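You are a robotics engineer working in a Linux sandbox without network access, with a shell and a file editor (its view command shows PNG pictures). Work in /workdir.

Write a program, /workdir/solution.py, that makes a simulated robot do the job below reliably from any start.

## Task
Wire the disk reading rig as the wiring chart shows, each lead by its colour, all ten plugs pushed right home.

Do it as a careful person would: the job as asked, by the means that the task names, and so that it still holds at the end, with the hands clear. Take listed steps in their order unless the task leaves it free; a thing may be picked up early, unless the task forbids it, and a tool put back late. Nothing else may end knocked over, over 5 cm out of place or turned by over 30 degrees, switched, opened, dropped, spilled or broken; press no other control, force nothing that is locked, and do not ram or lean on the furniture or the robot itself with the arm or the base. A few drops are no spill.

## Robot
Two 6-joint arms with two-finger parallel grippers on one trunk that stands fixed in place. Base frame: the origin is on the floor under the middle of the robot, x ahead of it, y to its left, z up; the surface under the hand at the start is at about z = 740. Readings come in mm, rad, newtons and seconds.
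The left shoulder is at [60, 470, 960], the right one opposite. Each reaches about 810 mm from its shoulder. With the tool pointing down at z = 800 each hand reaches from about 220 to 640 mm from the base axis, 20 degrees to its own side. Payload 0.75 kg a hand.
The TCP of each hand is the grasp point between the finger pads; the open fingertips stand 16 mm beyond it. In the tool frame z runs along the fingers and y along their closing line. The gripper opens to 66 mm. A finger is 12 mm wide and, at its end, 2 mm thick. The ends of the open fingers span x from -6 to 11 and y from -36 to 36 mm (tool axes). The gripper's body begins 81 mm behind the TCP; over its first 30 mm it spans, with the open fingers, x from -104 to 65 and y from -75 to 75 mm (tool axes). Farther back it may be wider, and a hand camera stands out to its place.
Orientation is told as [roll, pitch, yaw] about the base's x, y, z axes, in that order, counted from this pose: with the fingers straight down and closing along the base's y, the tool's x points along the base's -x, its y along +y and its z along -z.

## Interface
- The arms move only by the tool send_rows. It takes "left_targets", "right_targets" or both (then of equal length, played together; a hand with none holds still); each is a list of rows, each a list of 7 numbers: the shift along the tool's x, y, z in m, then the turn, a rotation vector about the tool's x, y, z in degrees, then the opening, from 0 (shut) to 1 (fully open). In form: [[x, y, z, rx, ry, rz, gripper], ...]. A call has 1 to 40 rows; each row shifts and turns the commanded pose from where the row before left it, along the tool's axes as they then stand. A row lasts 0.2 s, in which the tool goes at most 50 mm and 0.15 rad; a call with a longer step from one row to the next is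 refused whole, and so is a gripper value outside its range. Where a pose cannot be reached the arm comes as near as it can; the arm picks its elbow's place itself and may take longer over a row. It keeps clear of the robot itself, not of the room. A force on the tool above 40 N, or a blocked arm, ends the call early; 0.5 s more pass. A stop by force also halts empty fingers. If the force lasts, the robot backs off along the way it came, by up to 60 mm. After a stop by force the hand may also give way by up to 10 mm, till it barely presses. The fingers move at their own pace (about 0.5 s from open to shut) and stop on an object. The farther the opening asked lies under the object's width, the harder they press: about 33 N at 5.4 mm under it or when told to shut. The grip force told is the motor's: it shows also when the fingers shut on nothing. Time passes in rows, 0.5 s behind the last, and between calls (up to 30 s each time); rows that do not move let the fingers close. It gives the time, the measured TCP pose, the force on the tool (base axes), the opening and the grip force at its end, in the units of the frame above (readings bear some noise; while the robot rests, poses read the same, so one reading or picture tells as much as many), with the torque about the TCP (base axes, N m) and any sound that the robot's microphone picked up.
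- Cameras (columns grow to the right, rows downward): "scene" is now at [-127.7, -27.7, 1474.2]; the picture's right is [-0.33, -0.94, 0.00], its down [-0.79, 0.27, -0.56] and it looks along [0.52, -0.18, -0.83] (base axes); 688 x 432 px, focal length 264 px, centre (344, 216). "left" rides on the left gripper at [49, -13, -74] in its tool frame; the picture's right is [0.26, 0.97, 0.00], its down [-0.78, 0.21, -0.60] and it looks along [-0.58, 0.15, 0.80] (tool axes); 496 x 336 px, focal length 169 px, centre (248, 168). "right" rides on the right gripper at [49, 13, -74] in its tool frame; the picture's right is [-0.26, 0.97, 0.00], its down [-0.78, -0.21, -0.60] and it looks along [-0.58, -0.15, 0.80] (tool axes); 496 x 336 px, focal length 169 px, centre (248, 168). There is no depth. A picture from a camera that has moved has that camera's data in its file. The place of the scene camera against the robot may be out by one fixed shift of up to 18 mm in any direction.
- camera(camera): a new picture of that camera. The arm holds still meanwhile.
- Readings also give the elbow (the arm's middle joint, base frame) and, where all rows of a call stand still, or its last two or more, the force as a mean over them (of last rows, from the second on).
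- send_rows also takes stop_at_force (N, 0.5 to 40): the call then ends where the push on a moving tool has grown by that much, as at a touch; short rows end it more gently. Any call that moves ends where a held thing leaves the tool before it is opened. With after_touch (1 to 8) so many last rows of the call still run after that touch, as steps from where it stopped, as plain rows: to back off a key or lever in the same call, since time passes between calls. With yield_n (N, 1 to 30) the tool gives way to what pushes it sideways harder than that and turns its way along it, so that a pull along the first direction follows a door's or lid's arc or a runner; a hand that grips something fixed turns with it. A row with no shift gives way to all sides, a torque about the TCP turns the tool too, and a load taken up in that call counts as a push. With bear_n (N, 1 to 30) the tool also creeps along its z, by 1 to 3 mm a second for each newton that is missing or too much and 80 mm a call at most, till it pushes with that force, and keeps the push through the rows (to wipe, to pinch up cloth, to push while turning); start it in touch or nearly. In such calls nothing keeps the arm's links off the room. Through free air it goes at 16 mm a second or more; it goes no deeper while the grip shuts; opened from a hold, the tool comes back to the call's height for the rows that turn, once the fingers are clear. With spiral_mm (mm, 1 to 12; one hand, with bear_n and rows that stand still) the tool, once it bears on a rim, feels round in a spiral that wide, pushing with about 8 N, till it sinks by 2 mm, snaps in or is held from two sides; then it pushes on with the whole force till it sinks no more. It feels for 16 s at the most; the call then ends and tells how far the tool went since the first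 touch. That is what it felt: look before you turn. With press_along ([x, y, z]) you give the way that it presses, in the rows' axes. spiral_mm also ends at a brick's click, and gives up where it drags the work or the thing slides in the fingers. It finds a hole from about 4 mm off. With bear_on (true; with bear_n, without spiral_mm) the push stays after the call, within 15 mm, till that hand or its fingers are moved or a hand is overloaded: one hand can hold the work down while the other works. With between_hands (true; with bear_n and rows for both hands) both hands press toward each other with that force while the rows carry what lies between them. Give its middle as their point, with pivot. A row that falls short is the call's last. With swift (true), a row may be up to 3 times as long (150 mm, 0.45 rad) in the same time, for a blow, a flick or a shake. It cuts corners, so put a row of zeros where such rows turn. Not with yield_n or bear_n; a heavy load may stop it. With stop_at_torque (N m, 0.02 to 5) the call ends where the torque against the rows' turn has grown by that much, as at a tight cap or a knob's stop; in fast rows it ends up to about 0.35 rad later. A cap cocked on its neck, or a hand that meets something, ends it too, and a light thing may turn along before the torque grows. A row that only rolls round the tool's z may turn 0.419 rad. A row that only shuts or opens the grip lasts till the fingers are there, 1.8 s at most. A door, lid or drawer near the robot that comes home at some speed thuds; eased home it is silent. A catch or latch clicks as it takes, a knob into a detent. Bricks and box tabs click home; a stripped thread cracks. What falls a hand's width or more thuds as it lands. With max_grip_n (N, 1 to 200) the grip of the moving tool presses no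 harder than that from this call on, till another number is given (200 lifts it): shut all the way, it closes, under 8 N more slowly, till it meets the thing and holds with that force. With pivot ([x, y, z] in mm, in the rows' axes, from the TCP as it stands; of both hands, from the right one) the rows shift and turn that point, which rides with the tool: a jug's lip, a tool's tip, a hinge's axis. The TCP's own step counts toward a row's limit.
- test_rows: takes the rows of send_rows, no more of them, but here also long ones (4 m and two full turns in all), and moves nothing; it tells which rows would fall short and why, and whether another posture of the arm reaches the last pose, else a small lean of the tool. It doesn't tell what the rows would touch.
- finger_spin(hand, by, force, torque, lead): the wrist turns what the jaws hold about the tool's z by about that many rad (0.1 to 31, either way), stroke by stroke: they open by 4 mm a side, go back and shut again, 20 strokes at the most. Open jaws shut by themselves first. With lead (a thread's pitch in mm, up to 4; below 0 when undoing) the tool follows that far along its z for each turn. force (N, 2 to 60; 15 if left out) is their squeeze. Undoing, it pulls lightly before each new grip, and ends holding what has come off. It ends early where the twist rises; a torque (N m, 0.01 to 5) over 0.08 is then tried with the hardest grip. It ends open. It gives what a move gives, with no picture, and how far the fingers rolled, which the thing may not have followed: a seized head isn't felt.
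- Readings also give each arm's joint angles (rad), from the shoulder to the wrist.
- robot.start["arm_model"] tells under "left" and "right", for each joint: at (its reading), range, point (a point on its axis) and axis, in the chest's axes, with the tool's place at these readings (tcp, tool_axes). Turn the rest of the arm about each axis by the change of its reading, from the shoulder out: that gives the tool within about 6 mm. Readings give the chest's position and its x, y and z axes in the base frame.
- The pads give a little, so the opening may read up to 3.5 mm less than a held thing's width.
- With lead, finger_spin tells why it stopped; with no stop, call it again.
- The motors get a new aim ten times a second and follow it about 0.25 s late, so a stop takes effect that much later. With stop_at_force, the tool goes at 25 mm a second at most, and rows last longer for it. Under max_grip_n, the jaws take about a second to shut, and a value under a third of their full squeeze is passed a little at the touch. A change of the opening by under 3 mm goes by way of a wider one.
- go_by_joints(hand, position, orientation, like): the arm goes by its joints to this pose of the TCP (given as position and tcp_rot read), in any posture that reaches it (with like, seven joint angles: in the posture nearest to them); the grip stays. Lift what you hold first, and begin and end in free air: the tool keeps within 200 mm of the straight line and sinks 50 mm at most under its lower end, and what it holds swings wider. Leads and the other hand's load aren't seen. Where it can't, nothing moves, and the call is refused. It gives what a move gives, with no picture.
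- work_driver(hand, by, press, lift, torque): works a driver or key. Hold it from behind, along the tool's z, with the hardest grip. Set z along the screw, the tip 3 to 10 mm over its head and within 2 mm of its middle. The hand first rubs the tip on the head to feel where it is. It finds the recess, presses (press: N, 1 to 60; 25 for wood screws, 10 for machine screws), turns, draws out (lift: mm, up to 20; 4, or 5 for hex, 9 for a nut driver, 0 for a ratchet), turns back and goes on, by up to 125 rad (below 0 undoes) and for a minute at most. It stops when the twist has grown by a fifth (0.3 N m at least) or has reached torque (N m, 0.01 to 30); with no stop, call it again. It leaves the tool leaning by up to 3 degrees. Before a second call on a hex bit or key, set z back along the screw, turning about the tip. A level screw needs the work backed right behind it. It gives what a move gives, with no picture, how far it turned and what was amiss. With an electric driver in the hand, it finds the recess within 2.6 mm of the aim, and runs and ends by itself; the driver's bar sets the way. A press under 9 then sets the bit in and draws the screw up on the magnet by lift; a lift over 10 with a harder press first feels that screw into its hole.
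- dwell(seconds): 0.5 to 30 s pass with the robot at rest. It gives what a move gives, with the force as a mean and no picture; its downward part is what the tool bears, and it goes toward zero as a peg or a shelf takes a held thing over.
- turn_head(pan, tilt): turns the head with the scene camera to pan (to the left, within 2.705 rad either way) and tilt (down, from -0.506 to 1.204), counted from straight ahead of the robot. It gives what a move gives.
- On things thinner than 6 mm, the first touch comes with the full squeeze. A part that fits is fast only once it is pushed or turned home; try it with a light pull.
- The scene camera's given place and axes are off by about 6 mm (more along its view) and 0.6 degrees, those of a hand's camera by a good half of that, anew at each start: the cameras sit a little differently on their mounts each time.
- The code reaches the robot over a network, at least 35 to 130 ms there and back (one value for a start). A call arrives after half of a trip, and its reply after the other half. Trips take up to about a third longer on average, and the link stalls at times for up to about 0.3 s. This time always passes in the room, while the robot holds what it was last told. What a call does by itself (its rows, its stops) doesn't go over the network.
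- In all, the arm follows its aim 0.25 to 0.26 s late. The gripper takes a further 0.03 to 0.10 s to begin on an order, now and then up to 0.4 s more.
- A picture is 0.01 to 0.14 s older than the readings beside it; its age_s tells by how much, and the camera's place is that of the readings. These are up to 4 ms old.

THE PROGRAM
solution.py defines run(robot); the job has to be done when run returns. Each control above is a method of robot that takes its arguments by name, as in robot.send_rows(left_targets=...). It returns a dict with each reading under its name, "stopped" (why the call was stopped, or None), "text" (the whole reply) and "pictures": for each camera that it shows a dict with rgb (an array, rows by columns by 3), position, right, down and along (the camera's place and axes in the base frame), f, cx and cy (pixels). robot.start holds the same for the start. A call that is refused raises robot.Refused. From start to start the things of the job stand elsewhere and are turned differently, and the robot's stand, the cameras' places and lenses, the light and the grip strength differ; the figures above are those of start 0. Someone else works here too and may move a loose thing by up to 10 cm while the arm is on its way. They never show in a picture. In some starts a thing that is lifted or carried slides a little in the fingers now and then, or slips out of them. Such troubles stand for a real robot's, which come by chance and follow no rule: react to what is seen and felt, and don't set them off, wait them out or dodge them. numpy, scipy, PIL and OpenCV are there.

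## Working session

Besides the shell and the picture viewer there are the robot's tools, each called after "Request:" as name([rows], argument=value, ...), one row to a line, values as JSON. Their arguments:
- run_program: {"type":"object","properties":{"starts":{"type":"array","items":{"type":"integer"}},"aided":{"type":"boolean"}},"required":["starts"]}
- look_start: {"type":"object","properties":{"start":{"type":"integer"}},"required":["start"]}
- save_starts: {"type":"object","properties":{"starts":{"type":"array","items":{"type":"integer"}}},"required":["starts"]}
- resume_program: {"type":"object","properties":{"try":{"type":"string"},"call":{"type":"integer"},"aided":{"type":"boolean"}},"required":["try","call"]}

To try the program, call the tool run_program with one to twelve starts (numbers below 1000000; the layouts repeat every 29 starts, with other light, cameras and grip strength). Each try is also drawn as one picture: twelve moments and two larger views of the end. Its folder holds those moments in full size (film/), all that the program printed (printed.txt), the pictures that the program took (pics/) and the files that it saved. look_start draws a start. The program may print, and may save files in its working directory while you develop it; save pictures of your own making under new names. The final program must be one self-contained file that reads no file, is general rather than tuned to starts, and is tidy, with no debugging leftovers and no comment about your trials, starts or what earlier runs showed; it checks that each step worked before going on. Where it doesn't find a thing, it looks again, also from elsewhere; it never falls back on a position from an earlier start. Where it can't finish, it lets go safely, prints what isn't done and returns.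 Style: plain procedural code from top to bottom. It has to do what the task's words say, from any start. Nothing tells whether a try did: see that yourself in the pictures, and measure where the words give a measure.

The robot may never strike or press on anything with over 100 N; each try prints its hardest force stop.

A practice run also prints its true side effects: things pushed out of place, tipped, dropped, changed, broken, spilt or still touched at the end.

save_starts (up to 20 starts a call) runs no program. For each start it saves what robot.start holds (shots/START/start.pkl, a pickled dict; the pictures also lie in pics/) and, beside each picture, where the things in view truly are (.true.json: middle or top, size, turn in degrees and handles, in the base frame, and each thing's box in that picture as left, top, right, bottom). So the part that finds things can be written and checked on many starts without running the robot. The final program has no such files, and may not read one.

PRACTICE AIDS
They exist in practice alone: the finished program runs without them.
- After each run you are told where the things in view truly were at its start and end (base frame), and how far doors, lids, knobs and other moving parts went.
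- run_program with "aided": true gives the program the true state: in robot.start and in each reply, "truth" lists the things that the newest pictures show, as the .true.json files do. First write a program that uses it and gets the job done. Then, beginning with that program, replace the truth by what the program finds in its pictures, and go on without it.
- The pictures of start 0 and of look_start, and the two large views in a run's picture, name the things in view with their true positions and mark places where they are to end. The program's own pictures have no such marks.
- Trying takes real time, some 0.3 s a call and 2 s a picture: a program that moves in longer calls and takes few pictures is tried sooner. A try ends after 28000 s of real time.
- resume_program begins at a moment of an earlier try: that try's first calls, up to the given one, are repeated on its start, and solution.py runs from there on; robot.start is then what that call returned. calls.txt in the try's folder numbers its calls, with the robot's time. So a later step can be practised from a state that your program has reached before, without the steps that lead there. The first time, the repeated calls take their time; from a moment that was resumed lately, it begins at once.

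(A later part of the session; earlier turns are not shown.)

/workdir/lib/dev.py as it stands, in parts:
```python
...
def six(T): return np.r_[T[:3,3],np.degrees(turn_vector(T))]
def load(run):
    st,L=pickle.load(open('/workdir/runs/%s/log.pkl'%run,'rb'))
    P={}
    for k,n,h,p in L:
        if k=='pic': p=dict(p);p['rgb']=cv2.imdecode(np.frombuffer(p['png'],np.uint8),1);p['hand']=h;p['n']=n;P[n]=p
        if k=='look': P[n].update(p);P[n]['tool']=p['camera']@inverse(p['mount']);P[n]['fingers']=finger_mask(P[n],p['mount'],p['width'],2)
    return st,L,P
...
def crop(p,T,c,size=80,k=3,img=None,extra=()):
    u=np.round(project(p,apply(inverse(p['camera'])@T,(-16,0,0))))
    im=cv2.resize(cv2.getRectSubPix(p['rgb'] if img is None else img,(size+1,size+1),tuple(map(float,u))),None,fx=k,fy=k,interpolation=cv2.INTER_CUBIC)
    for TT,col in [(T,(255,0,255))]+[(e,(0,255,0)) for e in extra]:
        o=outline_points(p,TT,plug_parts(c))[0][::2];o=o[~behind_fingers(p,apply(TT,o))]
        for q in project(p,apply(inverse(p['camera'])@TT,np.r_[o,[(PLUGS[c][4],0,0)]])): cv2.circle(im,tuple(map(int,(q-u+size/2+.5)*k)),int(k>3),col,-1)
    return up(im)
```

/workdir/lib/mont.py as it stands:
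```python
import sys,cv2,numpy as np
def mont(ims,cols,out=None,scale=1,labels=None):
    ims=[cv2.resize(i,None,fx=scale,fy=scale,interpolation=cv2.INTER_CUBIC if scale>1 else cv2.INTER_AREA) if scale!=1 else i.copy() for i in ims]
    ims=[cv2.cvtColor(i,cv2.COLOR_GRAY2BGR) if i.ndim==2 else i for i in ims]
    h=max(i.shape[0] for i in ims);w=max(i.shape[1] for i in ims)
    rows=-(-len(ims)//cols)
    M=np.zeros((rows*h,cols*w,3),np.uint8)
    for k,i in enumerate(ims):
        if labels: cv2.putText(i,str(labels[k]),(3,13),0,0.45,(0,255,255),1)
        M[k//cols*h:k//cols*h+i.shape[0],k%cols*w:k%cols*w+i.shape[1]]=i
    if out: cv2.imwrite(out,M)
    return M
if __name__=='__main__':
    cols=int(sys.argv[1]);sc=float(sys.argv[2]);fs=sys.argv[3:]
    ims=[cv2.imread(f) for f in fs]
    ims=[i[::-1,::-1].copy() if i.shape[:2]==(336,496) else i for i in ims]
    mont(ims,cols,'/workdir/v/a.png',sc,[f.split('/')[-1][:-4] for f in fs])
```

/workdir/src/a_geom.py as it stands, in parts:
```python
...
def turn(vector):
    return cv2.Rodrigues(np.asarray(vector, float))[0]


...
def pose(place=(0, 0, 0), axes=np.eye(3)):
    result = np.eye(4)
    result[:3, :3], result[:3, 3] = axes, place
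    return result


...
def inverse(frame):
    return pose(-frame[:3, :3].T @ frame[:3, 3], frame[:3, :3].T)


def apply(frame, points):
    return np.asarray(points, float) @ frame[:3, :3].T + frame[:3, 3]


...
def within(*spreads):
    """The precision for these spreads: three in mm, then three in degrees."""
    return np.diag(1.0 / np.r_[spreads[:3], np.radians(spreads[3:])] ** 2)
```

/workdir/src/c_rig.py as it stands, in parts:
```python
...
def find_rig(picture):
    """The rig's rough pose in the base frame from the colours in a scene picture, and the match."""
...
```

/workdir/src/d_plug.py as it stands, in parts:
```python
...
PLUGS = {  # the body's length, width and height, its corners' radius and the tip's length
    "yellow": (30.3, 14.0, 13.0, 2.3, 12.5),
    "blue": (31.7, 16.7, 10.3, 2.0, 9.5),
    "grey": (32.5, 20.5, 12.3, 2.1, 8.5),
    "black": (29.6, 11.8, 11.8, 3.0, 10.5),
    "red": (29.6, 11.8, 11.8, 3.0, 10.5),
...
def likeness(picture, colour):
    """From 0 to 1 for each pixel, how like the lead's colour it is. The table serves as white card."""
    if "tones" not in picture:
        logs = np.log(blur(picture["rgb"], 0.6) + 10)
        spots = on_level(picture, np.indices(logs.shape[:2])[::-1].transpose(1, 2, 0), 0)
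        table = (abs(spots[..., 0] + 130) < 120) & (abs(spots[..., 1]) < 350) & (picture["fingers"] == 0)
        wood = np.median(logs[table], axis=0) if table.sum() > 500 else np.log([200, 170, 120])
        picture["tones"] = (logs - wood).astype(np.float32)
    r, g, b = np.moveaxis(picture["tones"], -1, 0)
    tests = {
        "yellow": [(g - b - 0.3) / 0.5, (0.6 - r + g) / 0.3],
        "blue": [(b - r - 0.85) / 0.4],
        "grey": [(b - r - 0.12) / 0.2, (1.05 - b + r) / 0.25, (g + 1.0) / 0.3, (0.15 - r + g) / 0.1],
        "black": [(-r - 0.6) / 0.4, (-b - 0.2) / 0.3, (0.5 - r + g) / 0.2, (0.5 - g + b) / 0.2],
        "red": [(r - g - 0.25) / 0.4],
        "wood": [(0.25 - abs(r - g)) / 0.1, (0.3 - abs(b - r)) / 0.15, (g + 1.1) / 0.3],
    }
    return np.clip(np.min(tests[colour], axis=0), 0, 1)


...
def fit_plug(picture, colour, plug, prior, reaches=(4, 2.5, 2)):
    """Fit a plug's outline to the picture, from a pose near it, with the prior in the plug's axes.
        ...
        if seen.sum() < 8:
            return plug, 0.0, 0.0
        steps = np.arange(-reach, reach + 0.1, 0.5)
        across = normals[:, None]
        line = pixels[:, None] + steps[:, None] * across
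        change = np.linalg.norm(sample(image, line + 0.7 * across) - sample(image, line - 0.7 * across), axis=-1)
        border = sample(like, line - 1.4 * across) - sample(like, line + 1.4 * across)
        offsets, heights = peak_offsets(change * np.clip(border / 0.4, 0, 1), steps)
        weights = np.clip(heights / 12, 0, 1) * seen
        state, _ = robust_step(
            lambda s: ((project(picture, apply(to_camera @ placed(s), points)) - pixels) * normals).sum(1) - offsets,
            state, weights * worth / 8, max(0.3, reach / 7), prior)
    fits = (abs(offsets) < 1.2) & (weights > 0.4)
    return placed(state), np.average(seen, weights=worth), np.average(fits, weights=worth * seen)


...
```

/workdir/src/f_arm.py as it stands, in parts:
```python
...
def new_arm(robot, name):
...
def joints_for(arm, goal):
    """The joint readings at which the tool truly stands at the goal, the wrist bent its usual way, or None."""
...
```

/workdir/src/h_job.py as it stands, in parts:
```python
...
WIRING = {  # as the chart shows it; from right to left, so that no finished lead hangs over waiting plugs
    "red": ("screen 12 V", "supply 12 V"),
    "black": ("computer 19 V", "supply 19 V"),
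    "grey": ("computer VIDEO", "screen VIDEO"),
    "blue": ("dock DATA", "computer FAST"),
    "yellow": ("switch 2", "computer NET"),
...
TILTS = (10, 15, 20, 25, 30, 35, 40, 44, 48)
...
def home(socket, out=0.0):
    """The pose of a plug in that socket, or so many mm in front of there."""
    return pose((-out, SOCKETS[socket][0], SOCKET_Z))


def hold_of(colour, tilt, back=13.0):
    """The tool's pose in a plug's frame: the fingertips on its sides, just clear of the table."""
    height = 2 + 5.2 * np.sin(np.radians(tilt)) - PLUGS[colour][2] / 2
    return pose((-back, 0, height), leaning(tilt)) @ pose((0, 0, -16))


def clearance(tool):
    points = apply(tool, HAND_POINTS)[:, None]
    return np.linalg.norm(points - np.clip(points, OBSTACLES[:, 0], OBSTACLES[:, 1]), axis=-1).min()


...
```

```bash
cd /workdir && cat > t.py <<'E'
exec(open('lib/dev.py').read())
np.set_printoptions(precision=0)
LAY={}
for s in range(20):
    st=pickle.load(open('shots/%d/start.pkl'%s,'rb'))
    rig,m=find_rig(st['pictures']['scene'])
    tr=[t for t in json.load(open('shots/%d/pics/000_scene.true.json'%s))['things'] if 'plug' in t['name']]
    o=[];pl=[]
    for t in tr:
        c=t['name'].split()[0];h=t['yaw']+90
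        T=pose(np.array(t['centre'])-rig[:3,3],turn((0,0,np.radians(h))))@pose(((PLUGS[c][0]-PLUGS[c][4])/2,0,0))
        o.append('%s%4d,%4d,%3d'%(c[:2] if c!='black' else 'bk',T[0,3],T[1,3],h));pl.append((c,T))
    LAY[s]=(pose(rig[:3,3]),pl)
    print('%2d %3d %4d %.1f'%(s,*rig[:2,3],m),'|'.join(o))
pickle.dump(LAY,open('lay.pkl','wb'))
E
python3 t.py
cat > t2.py <<'E'
exec(open('lib/dev.py').read())
LAY=pickle.load(open('lay.pkl','rb'))
s=1
st=pickle.load(open('shots/%d/start.pkl'%s,'rb'));rb=SimpleNamespace(start=st)
arm=new_arm(rb,'right');arm.rig=pose((503,-24,740))
plug=pose((-76.8,-222.7,5.9),turn((0,0,np.radians(25.2))))
for tilt in TILTS:
    h=hold_of('red',tilt)
    print(tilt,[(round(clearance(T),1),joints_for(arm,T)) for T in (home('screen 12 V')@h,home('screen 12 V',35)@h,plug@h)])
E
python3 t2.py
```

```text
 0 499   -9 0.8 ye -82, 234, 24|ye -61, 187, 25|bl-117, 116, -9|bl-126,  63,-11|gr -56,  20, 28|gr -31, -24, 28|bk -90, -96,-29|bk-115,-142,-29|re-103,-237,-36|re-134,-279,-36
 1 503  -24 0.9 ye-130, 271, 24|ye-109, 223, 24|bl -48, 155,  8|bl -41, 104,  8|gr -57,  26, 19|gr -40, -22, 19|bk-109,-106, 11|bk-101,-158,  6|re -96,-224,  3|re -93,-277, -3
 2 564  -21 0.8 ye -85, 295,-26|ye-108, 248,-26|bl -84, 125, -1|bl -85,  73, -1|gr -88,  -7,  3|gr -99, -51, 11|bk-105, -94,  3|bk -96,-150,  4|re -87,-205, 29|re -62,-251, 29
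 3 512   45 0.8 ye-149, 249, 10|ye-143, 195,  9|bl -96, 136,-16|bl-109,  86,-15|gr -44,  58, -9|gr -52,   6, -9|bk -60, -70,-13|bk -72,-120,-13|re-143,-202, -9|re-151,-253, -9
 4 519 -135 0.8 ye-117, 275, -8|ye-124, 223, -8|bl -80, 174, 30|bl -55, 129, 30|gr-122,  49, 13|gr-110,   0, 13|bk-101,-110, -2|bk-102,-162, -2|re-122,-209, 11|re-112,-260, 11
 5 508   36 0.8 ye -76, 240, 22|ye -57, 192, 23|bl-114, 127,  9|bl-104,  75,  2|gr-100,  16, 27|gr -76, -29, 28|bk -99,-115, -9|bk-106,-167, -9|re-129,-203, -5|re-133,-254, -5
 6 506  -27 0.8 ye-161, 248, 24|ye-140, 201, 24|bl -79, 142,-20|bl -96,  93,-20|gr-102,  39, 21|gr -80,  -7, 23|bk-137, -87, 12|bk-128,-116, 17|re-105,-243, 20|re -87,-291, 20
 7 564  -18 0.7 ye -96, 228,  3|ye-107, 171,  2|bl -92, 128, -9|bl -87,  78, -8|gr-119,   6, 32|gr -91, -37, 32|bk -99,-137,  6|bk -97,-189,  4|re -65,-239, -9|re -74,-290,-10
 8 508  -24 0.8 ye-108, 301, 14|ye -96, 250, 14|bl -60, 154, -4|bl -63, 102, -3|gr-115,  24, 17|gr -99, -24, 17|bk-121, -69, 18|bk-105,-119, 18|re-155,-200, 27|re-131,-246, 27
 9 492   21 0.8 ye-118, 285,  2|ye-116, 233,  2|bl-106, 143,  5|bl-101,  91,  5|gr -20,  86,-23|gr -41,  38,-23|bk -25,   3,  1|bk -24, -48,  1|re -31,-268,-14|re -44,-318,-14
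10 546  -33 0.7 ye-153, 279, 37|ye-122, 237, 37|bl -58, 150, 24|bl -37, 102, 24|gr -68,   8, 12|gr -58, -42, 12|bk -98, -96,-20|bk-116,-145,-20|re -36,-207,-32|re -63,-251,-32
11 504  -60 0.9 ye-134, 240,-30|ye-160, 195,-30|bl -92, 118,-18|bl-107,  68,-18|gr -69,  -5, 27|gr -45, -51, 27|bk -44,-109, -4|bk -46,-163, -4|re -68,-229, 20|re -50,-278, 20
12 504   36 0.8 ye -72, 283,-29|ye -97, 238,-29|bl -88, 125, 22|bl -69,  76, 20|gr -69,  16, -6|gr -71, -34, -3|bk -57, -87, 14|bk -44,-138, 15|re-105,-203,-20|re-122,-252,-20
13 497   27 0.8 ye -44, 273, -7|ye -49, 222, -5|bl -53, 160,-14|bl -66, 112,-18|gr -88,   7,-12|gr -99, -42,-12|bk -30,-125, -6|bk -35,-177, -6|re -79,-257, 16|re -65,-307, 16
14 553   84 0.7 ye-150, 242, 24|ye-128, 193, 21|bl -56, 163,  6|bl -50, 111,  6|gr -92,  45, 24|gr -68,   0, 32|bk -55, -80,-34|bk -85,-130,-37|re -82,-212, 12|re -72,-262, 12
15 503   -3 0.8 ye -93, 250,  7|ye -91, 200, 10|bl -62, 159, -3|bl -64, 107, -4|gr-107,  25, 21|gr -88, -22, 21|bk -45, -70, -8|bk -52,-122, -8|re -76,-232, 19|re -59,-281, 19
16 445  -57 0.8 ye -49, 202,-33|ye -78, 158,-33|bl -33,  99, -6|bl -39,  48, -6|gr -74,  -5,-15|gr -87, -55,-15|bk -78,-131,-14|bk -91,-181,-14|re -62,-250, 21|re -43,-299, 21
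17 512   -3 0.8 ye -72, 219,-15|ye -85, 169,-15|bl-121, 113, 25|bl -94,  67, 26|gr -90,   8,-12|gr-106, -40,-13|bk -45,-142,-10|bk -54,-193,-10|re -47,-289, -9|re -55,-340, -9
18 576   81 0.7 ye -89, 240, -5|ye -94, 188, -5|bl-100, 123, 16|bl -93,  72, 18|gr -76,  13,-24|gr -98, -34,-25|bk-131, -78,  1|bk-130,-130,  1|re-199,-143, 11|re-189,-194, 11
19 506   -6 0.8 ye -94, 264,-18|ye-110, 214,-18|bl -60, 168, 22|bl -41, 120, 22|gr -45,  -7, -5|gr -49, -59, -5|bk-130, -78,  9|bk-121,-129,  9|re -84,-215,-35|re-114,-258,-35
10 [(np.float64(0.0), array([ 0.55,  0.62,  1.6 , -0.13,  0.78,  0.64])), (np.float64(3.5), array([ 0.6 ,  0.54,  1.74, -0.15,  0.72,  0.7 ])), (np.float64(42.3), array([ 0.56,  0.5 ,  1.99, -0.05,  0.48,  0.16]))]
15 [(np.float64(0.0), array([ 0.58,  0.58,  1.68, -0.23,  0.67,  0.74])), (np.float64(13.8), array([ 0.62,  0.51,  1.81, -0.26,  0.62,  0.82])), (np.float64(51.7), array([ 0.57,  0.48,  2.06, -0.1 ,  0.34,  0.22]))]
20 [(np.float64(3.7), array([ 0.6 ,  0.56,  1.75, -0.36,  0.57,  0.88])), (np.float64(25.7), array([ 0.65,  0.49,  1.88, -0.42,  0.53,  0.99])), (np.float64(49.6), array([ 0.57,  0.46,  2.13, -0.22,  0.21,  0.35]))]
25 [(np.float64(12.9), array([ 0.62,  0.54,  1.82, -0.56,  0.48,  1.08])), (np.float64(38.3), array([ 0.67,  0.48,  1.94, -0.64,  0.45,  1.22])), (np.float64(46.5), array([ 0.58,  0.45,  2.2 , -0.79,  0.08,  0.92]))]
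30 [(np.float64(21.9), array([ 0.65,  0.53,  1.88, -0.82,  0.43,  1.35])), (np.float64(51.1), array([ 0.7 ,  0.47,  2.  , -0.93,  0.41,  1.52])), (np.float64(43.1), array([ 0.59,  0.45,  2.26, -2.44,  0.12,  2.58]))]
35 [(np.float64(33.1), array([ 0.67,  0.53,  1.93, -1.14,  0.4 ,  1.68])), (np.float64(63.9), array([ 0.73,  0.47,  2.05, -1.24,  0.42,  1.85])), (np.float64(37.6), array([ 0.6 ,  0.46,  2.32, -2.78,  0.26,  2.92]))]
40 [(np.float64(39.5), array([ 0.7 ,  0.53,  1.98, -1.45,  0.43,  2.01])), (np.float64(62.9), array([ 0.76,  0.48,  2.09, -1.53,  0.46,  2.15])), (np.float64(28.8), None)]
44 [(np.float64(42.0), array([ 0.71,  0.54,  2.02, -1.67,  0.47,  2.24])), (np.float64(55.7), array([ 0.78,  0.5 ,  2.12, -1.71,  0.52,  2.35])), (np.float64(21.6), None)]
48 [(np.float64(44.5), array([ 0.73,  0.56,  2.05, -1.83,  0.54,  2.42])), (np.float64(48.5), array([ 0.8 ,  0.52,  2.15, -1.85,  0.59,  2.51])), (np.float64(14.4), None)]
```

```bash
cd /workdir && cat > t.py <<'E'
exec(open('lib/dev.py').read())
ims=[];lab=[]
for run in ('009_start1','009_start5','009_start8'):
    st,L,P=load(run);k=0
    for e in L:
        if e[0]=='f:check_hold' and e[3][1] is not None and e[3][0][1] in('black','red'):
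            p=P[e[1]];T=p['tool']@e[3][1]
            g=(255*(p['rgb']/255.)**.6).astype(np.uint8)
            if k in (0,2,3) or e[1] in(236,131,110): ims.append(crop(p,T,'black',90,4,img=g));lab.append('%s %d'%(run,e[1]))
            k+=1
mont(ims[:12],4,'v/a.png',labels=lab)
E
python3 t.py
```

```text
(no output)
```

View /workdir/v/a.png

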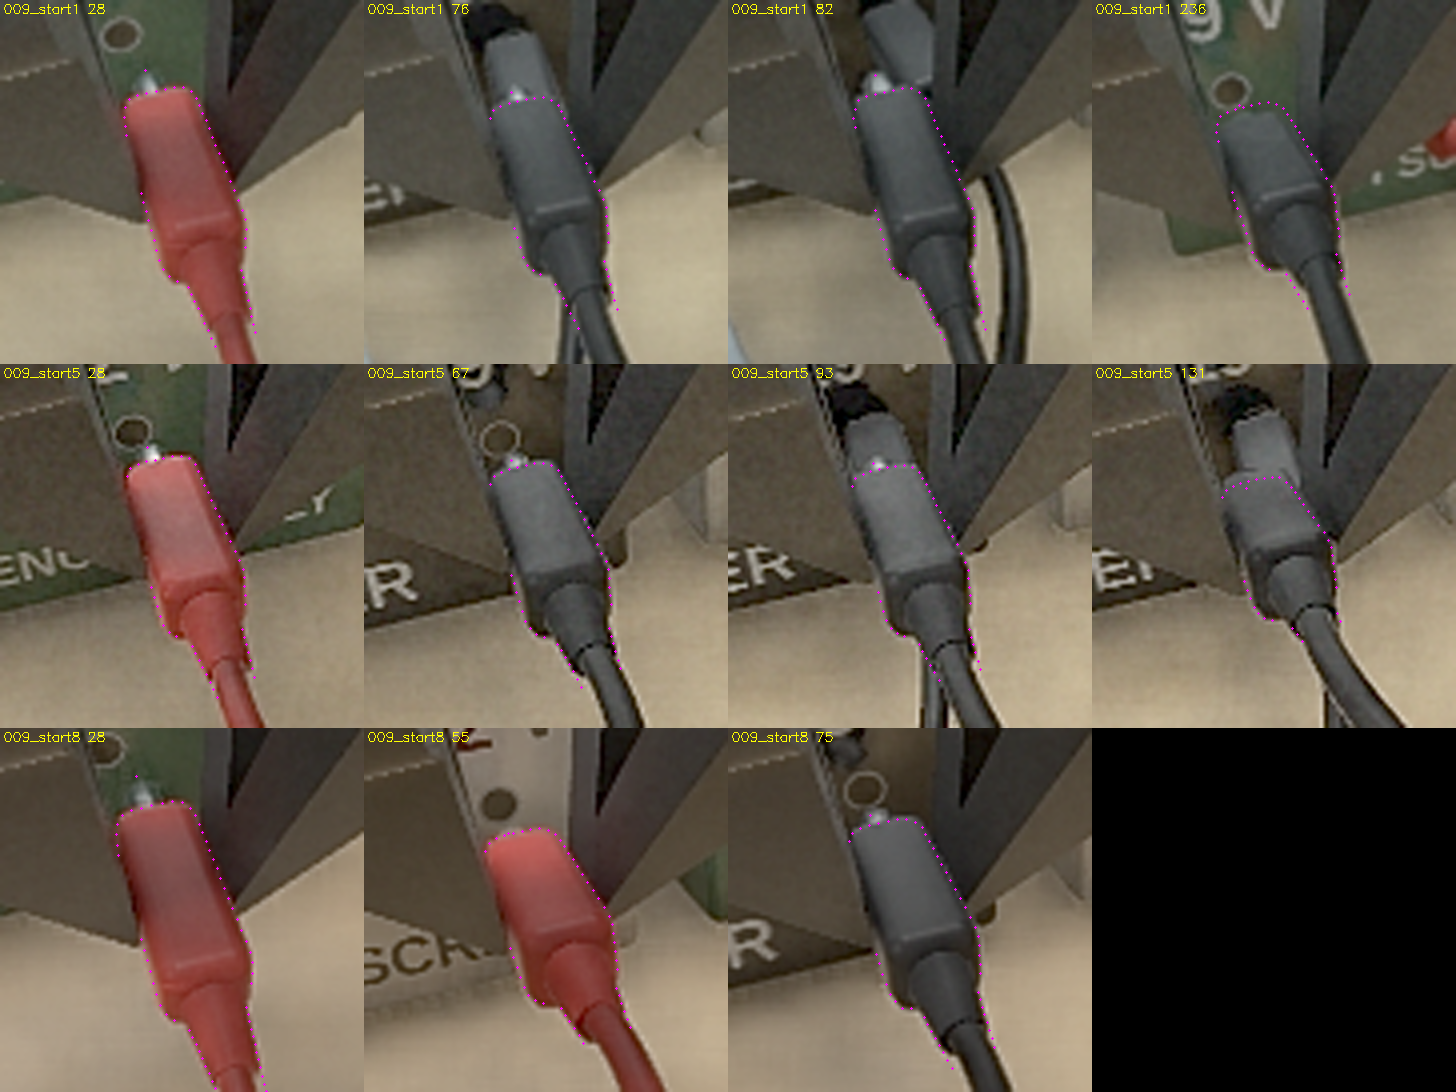

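```bash
cd /workdir && cat > t.py <<'E'
exec(open('lib/dev.py').read())
ims=[];lab=[]
for run,ns in (('009_start1',(50,56,236,242)),('009_start5',(67,73)),('009_start8',(75,81))):
    st,L,P=load(run)
    for n in ns:
        p=P[n];likeness(p,'black');r,g,b=np.moveaxis(p['tones'],-1,0)
        e=[e for e in L if e[1]==n and e[0] in('f:check_hold','f:in_socket')][0]
        T=p['tool']@e[3][0][2] if e[0]=='f:check_hold' else home(e[3][0][2])
        f=lambda a:np.repeat(np.clip(a*255,0,255).astype(np.uint8)[...,None],3,2)
        for im in ((255*(p['rgb']/255.)**.6).astype(np.uint8),f((b-r)/.8),f((g-r)/.6),f(likeness(p,'black'))):
            ims.append(crop(p,T,'black',80,2,img=im))
mont(ims,8,'v/a.png')
E
python3 t.py
```

```text
(no output)
```

View /workdir/v/a.png

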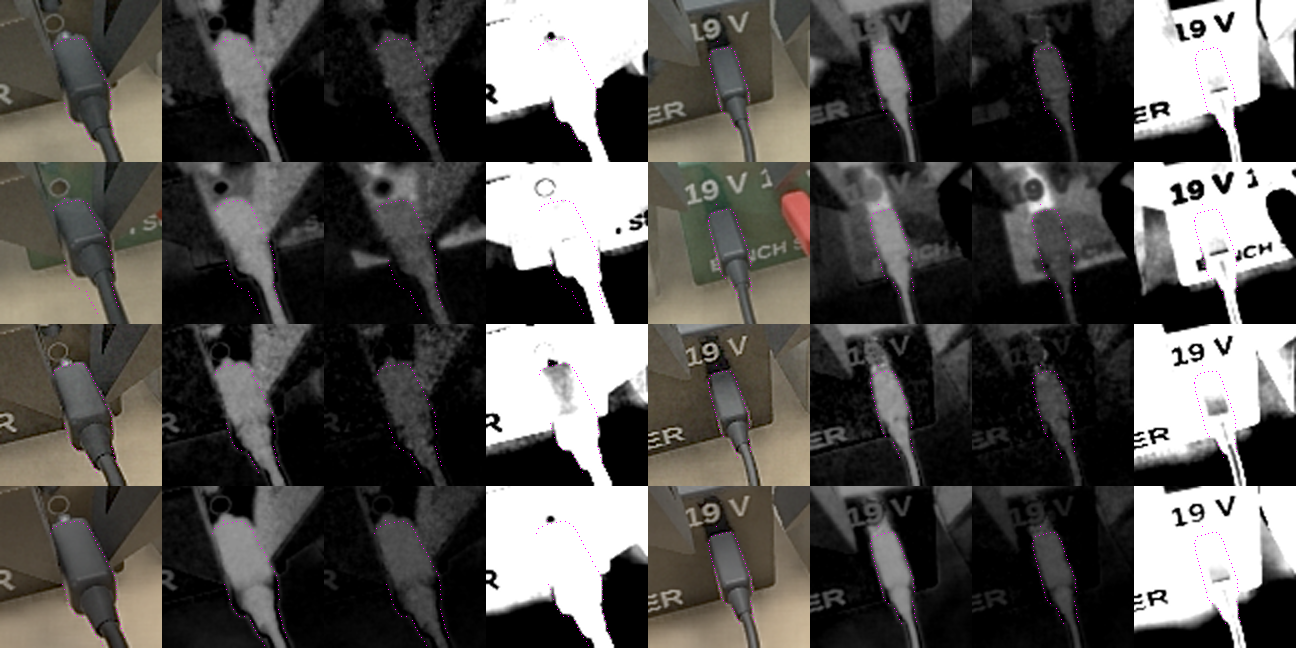

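```bash
cd /workdir && python3 - <<'E'
import re
s=open('src/d_plug.py').read()
s=s.replace('''    return np.clip(np.min(tests[colour], axis=0), 0, 1)
''','''    like = np.clip(np.min(tests[colour], axis=0), 0, 1)
    if colour == "black":  # the fingers and the faces are as dark, but brown or green
        like *= 0.5 + 0.5 * np.clip(np.minimum((b - r - 0.12) / 0.15, (0.28 + r + b - 2 * g) / 0.14), 0, 1)
    return like
''')
s=s.replace('''"black": [(-r - 0.6) / 0.4, (-b - 0.2) / 0.3,''','''"black": [(-r - 0.55) / 0.35, (-b - 0.1) / 0.3,''')
s=s.replace("weights = np.clip(heights / 12, 0, 1) * seen","weights = np.clip(heights / (6 if colour == \"black\" else 12), 0, 1) * seen")
open('src/d_plug.py','w').write(s)
E
cat > t.py <<'E'
exec(open('lib/dev.py').read())
np.set_printoptions(precision=1)
ims=[];lab=[]
for run in ('009_start1','009_start5','009_start8'):
    st,L,P=load(run);k=0
    for e in L:
        if e[0]=='f:check_hold' and e[3][0][1] in('black',):
            p=P[e[1]];T0=p['tool']@e[3][0][2]
            T,v,f=fit_plug(p,'black',T0,within(2, 0.3, 1.5, 1, 5, 0.7))
            print(run,e[1],six(inverse(T0)@T),'%.2f %.2f'%(v,f))
    o=[]
    for n,p in P.items():
        if 'camera' not in p: continue
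        for s in WIRING['black']:
            T,v,f=fit_plug(p,'black',home(s),within(3, 0.7, 0.7, 1.5, 2, 2))
            d=np.linalg.norm(p['camera'][:3,3]-T[:3,3])
            if v>.8 and d<270: o.append((s[0],n,'%.2f'%f,'%.1f'%T[0,3]))
    print(' '.join('%s%d:%s/%s'%x for x in sorted(o)))
E
python3 t.py; python3 tp.py 006_start1 006_start2 006_start5 006_start8 006_start14 006_start16 | grep -v '^006'
```

```text
009_start1 50 [ 0.9 -0.1  1.1 -0.3 -2.2  0. ] 0.79 0.66
009_start1 76 [ 0.1 -0.2  0.2  0.  -1.3 -0.2] 0.78 0.51
009_start1 82 [-1.  -0.2  2.2 -0.  -6.9 -0.1] 0.84 0.60
009_start1 88 [ 0.1 -0.1  0.1 -0.2 -0.7  0.1] 0.89 0.61
009_start1 236 [ 1.  -0.2 -0.4 -0.2  7.7  0.8] 0.84 0.59
c14:0.03/1.3 c38:0.01/0.0 c41:0.07/-0.8 c43:0.00/0.0 c56:0.86/1.5 c58:0.90/0.8 c60:0.86/0.9 c76:0.47/-1.5 c97:0.64/-0.5 c99:0.79/0.4 c109:0.75/-1.2 c111:0.86/-0.8 c113:0.88/-0.1 c123:0.50/-0.0 c131:0.73/-1.0 c133:0.91/-1.3 c135:0.81/-0.7 c145:0.53/1.3 c159:0.63/-2.1 c161:0.88/-2.8 c163:0.92/-2.2 c173:0.50/-0.6 c181:0.69/-2.1 c183:0.86/-3.1 c185:0.89/-3.0 c195:0.48/-0.8 c209:0.75/-2.0 c211:0.82/-2.8 c213:0.84/-1.9 c223:0.23/0.4 c264:0.96/-3.7 c267:0.85/-3.3 c278:0.77/-2.9 c281:0.52/-2.4 c288:0.86/-3.0 c290:0.82/-2.9 c292:0.94/-3.3 c304:0.85/-1.9 c320:0.76/-1.8 c332:0.86/-2.3 c344:0.73/-1.8 c393:0.91/-4.0 s14:0.11/0.4 s16:0.09/0.1 s36:0.05/6.7 s50:0.09/-1.4 s56:0.34/-1.0 s67:0.18/-2.4 s69:0.11/-2.5 s76:0.08/-1.4 s82:0.08/-1.3 s88:0.28/-1.3 s101:0.12/6.4 s123:0.19/0.5 s145:0.15/0.5 s173:0.11/0.5 s195:0.11/0.2 s223:0.17/0.3 s242:0.95/0.8 s304:0.92/0.5 s308:0.91/0.5 s320:0.89/0.3 s332:0.92/0.3 s344:0.89/0.4
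009_start5 67 [-0.5 -0.1  1.3 -0.1 -1.9  0.1] 0.79 0.72
009_start5 93 [-0.  -0.2  0.7 -0.2 -0.7  0. ] 0.77 0.54
009_start5 99 [-0.2 -0.1  0.5 -0.1 -1.   0.1] 0.80 0.55
009_start5 105 [ 0.  -0.1  0.5 -0.1 -1.4 -0. ] 0.83 0.59
009_start5 131 [ 1.7 -0.2  0.2 -0.   5.7  0.2] 0.82 0.45
009_start5 137 [ 0.1  0.1  0.6  0.1 -0.6  0.1] 0.75 0.45
009_start5 168 [-0.2 -0.   2.1 -0.  -4.3  0.1] 0.77 0.24
c14:0.04/-0.5 c39:0.20/0.2 c41:0.15/0.1 c48:0.15/-1.3 c54:0.12/1.3 c56:0.01/0.1 c73:0.77/1.2 c75:0.89/-0.1 c77:0.83/1.3 c93:0.33/-1.5 c114:0.64/-0.7 c116:0.85/0.8 c137:0.22/-2.4 c141:0.90/-3.1 c143:0.76/-1.6 c145:0.72/-1.6 c155:0.85/-1.5 c168:0.33/0.1 c172:0.60/-3.9 c174:0.49/-1.9 c176:0.73/-3.9 c178:0.57/-3.3 c180:0.52/-3.2 c194:0.49/-3.2 c210:0.44/-3.1 c220:0.64/-2.8 c228:0.46/-0.4 c249:0.69/-4.0 c255:0.28/-0.9 c266:0.63/-2.4 c272:0.48/-2.3 c296:0.48/-3.4 s14:0.12/0.6 s16:0.06/0.1 s19:0.31/-1.4 s21:0.23/-2.2 s34:0.12/0.5 s54:0.27/0.1 s67:0.07/-1.3 s73:0.23/-0.6 s79:0.15/1.0 s93:0.08/3.5 s99:0.09/3.3 s105:0.12/3.9 s118:0.05/0.3 s131:0.10/3.9 s137:0.12/-3.5 s155:0.07/0.4 s168:0.13/3.0 s194:0.06/0.2 s210:0.12/1.1 s218:0.21/0.4 s255:0.11/-0.2 s266:0.28/-2.5 s272:0.08/-2.4
009_start8 75 [ 0.7 -0.2  1.1 -0.2 -2.3 -0.1] 0.78 0.70
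009_start8 101 [ 0.1 -0.3  1.4 -0.1 -3.9 -0.3] 0.82 0.52
009_start8 107 [ -2.4   0.1   4.6   0.2 -12.2  -0.5] 0.79 0.54
009_start8 113 [-1.9 -0.1  2.  -0.3 -5.1  0.2] 0.82 0.51
c14:0.02/0.8 c61:0.05/1.0 c63:0.01/0.0 c66:0.21/-1.6 c68:0.17/-1.6 c81:0.79/0.8 c83:0.89/1.4 c85:0.85/0.8 c87:0.85/0.7 c101:0.43/-1.3 c123:0.75/0.2 c125:0.70/-0.8 c151:0.67/-0.4 c169:0.62/-0.3 c171:0.67/-0.7 c197:0.77/-0.6 c199:0.62/0.5 c212:0.55/1.4 c218:0.56/-1.7 c262:0.64/-0.9 s14:0.07/0.9 s16:0.11/-0.0 s19:0.27/-1.6 s61:0.13/-0.9 s75:0.05/-0.8 s81:0.29/-2.4 s101:0.13/2.6 s113:0.31/0.8 s121:0.09/0.7 s151:0.10/1.9 s169:0.09/0.6 s212:0.27/-2.5 s218:0.06/-1.1
  FP 13 black 0.24 [ 47.15 528.98] -135 310
  FP 23 black 0.39 [ 87.69 529.06] -128 316
  FP 25 yellow 0.48 [-1.59  4.87] 14 308
  FP 25 blue 0.39 [-10.01  -0.5 ] -175 205
  FP 13 black 0.33 [ 57.85 526.13] -116 317
  FP 15 blue 0.36 [-8.52 -1.21] 177 282
  FP 15 grey 0.29 [-8.21 -2.18] 179 337
  FP 33 grey 0.20 [-8.92 -2.06] 0 235
  FP 35 blue 0.46 [-9.26  0.32] 180 248
  FP 35 grey 0.22 [-12.17  -0.53] -2 231
  FP 13 black 0.21 [ 49.19 539.45] -96 317
  FP 35 black 0.34 [-12.91   0.69] -179 247
  FP 39 grey 0.21 [11.46  6.44] 1 189
  FP 23 black 0.29 [ 80.45 491.52] -138 294
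  FP 35 black 0.39 [-10.05  -3.11] 180 257
  FP 15 blue 0.37 [-9.72  1.67] 177 273
  FP 19 yellow 0.21 [-15.57  19.26] 147 344
  FP 21 grey 0.25 [-1.83 -3.62] -83 327
323 q pct [0.3  0.41 0.5  0.58 0.66]
yellow 60 50 q 0.64 mean [-0.75  0.6  -0.04] sd [0.64 0.84 1.02]
blue 54 49 q 0.57 mean [-0.17 -0.01  0.12] sd [0.56 0.82 0.94]
grey 84 75 q 0.59 mean [1.2  0.27 0.16] sd [1.88 1.4  1.61]
black 66 63 q 0.51 mean [ 0.16 -0.2   0.09] sd [0.49 0.74 0.69]
red 59 57 q 0.7 mean [ 0.13 -0.42  0.53] sd [0.46 0.79 0.56]
```

```bash
cd /workdir && cat > th.py <<'E'
exec(open('lib/dev.py').read())
np.set_printoptions(precision=1)
R={};S={}
for run in sys.argv[1:]:
    st,L,P=load(run);last=None;seated={}
    for i,e in enumerate(L):
        if e[0]=='f:grip': last=None
        if e[0]=='f:check_hold' and last is None: last=e
        if e[0]=='send': tr=e[3]['true']
        if e[0]=='f:plug_in' and e[3][1] and last:
            c,s=e[3][0][1],e[3][0][3];p=P[last[1]];h0=last[3][0][2];seated[s]=(c,e[1])
            for name,pr in (('prior',None),('now',(2, 0.3, 1.5, 1, 5, 0.7)),('t1',(2,.3,.5,1,1.5,.7)),('t2',(2,.3,.2,1,3,.7)),('t3',(2,.3,.2,1,.7,.7)),('t4',(2,.3,1,1,.5,.7))):
                h,f=h0,0
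                if pr: T,v,f=fit_plug(p,c,p['tool']@h0,within(*pr));h=inverse(p['tool'])@T
                R.setdefault(name,[]).append([*(apply(inverse(home(s))@tr@h,(PLUGS[c][4]/2,0,0))-[PLUGS[c][4]/2,0,0]),f])
    for s,(c,n0) in seated.items():
        for n,p in P.items():
            if n>n0 and p.get('located'):
                d=np.linalg.norm(p['camera'][:3,3]-home(s)[:3,3])
                if d>300: continue
                for name,pr in (('now',(3,.7,.7,1.5,2,2)),('tight',(3,.5,.2,.5,.5,1))):
                    T,v,f=fit_plug(p,c,home(s),within(*pr))
                    if v>.9 and f>.7: S.setdefault((name,c,d<190),[]).append(T[0,3])
for k,v in R.items(): print(k,len(v),np.median(v,0).round(2).tolist(),np.std(v,0).round(2).tolist())
for k in sorted(S): print(k,len(S[k]),np.percentile(S[k],[5,25,50,75,95]))
E
python3 th.py 009_start1 009_start5 009_start8
```

```text
prior 26 [0.75, -0.06, -1.33, 0.0] [0.7, 0.52, 0.76, 0.0]
now 26 [0.5, -0.01, -0.54, 0.92] [0.74, 0.31, 1.02, 0.11]
t1 26 [0.88, -0.03, -0.73, 0.92] [0.84, 0.29, 0.74, 0.13]
t2 26 [1.09, -0.07, -0.82, 0.93] [0.96, 0.3, 0.95, 0.11]
t3 26 [1.11, -0.09, -1.11, 0.91] [0.77, 0.29, 0.75, 0.12]
t4 26 [0.59, -0.07, -0.68, 0.92] [0.66, 0.28, 0.74, 0.13]
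('now', 'black', np.False_) 45 [-3.6 -2.3 -1.2  0.3  0.9]
('now', 'black', np.True_) 4 [0.8 0.8 1.  1.3 1.4]
('now', 'blue', np.False_) 10 [0.  0.4 0.4 0.5 0.6]
('now', 'blue', np.True_) 10 [-0.7 -0.   0.3  0.4  0.7]
('now', 'grey', np.False_) 5 [0.3 0.4 0.5 0.6 1. ]
('now', 'grey', np.True_) 12 [-2.5 -0.7 -0.3  0.   0.9]
('now', 'red', np.False_) 59 [-1.3 -0.1  0.2  0.3  0.5]
('now', 'red', np.True_) 10 [-1.2 -0.5  0.4  0.7  0.9]
('now', 'yellow', np.False_) 7 [0.4 0.5 0.6 0.7 1. ]
('now', 'yellow', np.True_) 6 [0.2 0.6 0.8 1.  1.3]
('tight', 'black', np.False_) 38 [-3.7 -2.7 -0.9  0.6  1. ]
('tight', 'black', np.True_) 4 [0.6 0.7 0.9 1.2 1.3]
('tight', 'blue', np.False_) 10 [0.3 0.4 0.4 0.4 0.7]
('tight', 'blue', np.True_) 10 [-0.6  0.2  0.4  0.5  0.9]
('tight', 'grey', np.False_) 5 [0.4 0.6 0.7 0.7 0.9]
('tight', 'grey', np.True_) 12 [-2.7 -0.5  0.2  0.6  1.2]
('tight', 'red', np.False_) 59 [-0.7  0.1  0.3  0.4  0.7]
('tight', 'red', np.True_) 10 [-0.8 -0.2  0.5  0.5  0.7]
('tight', 'yellow', np.False_) 7 [0.5 0.6 0.7 0.9 1.1]
('tight', 'yellow', np.True_) 6 [0.4 0.8 1.3 1.8 2. ]
```

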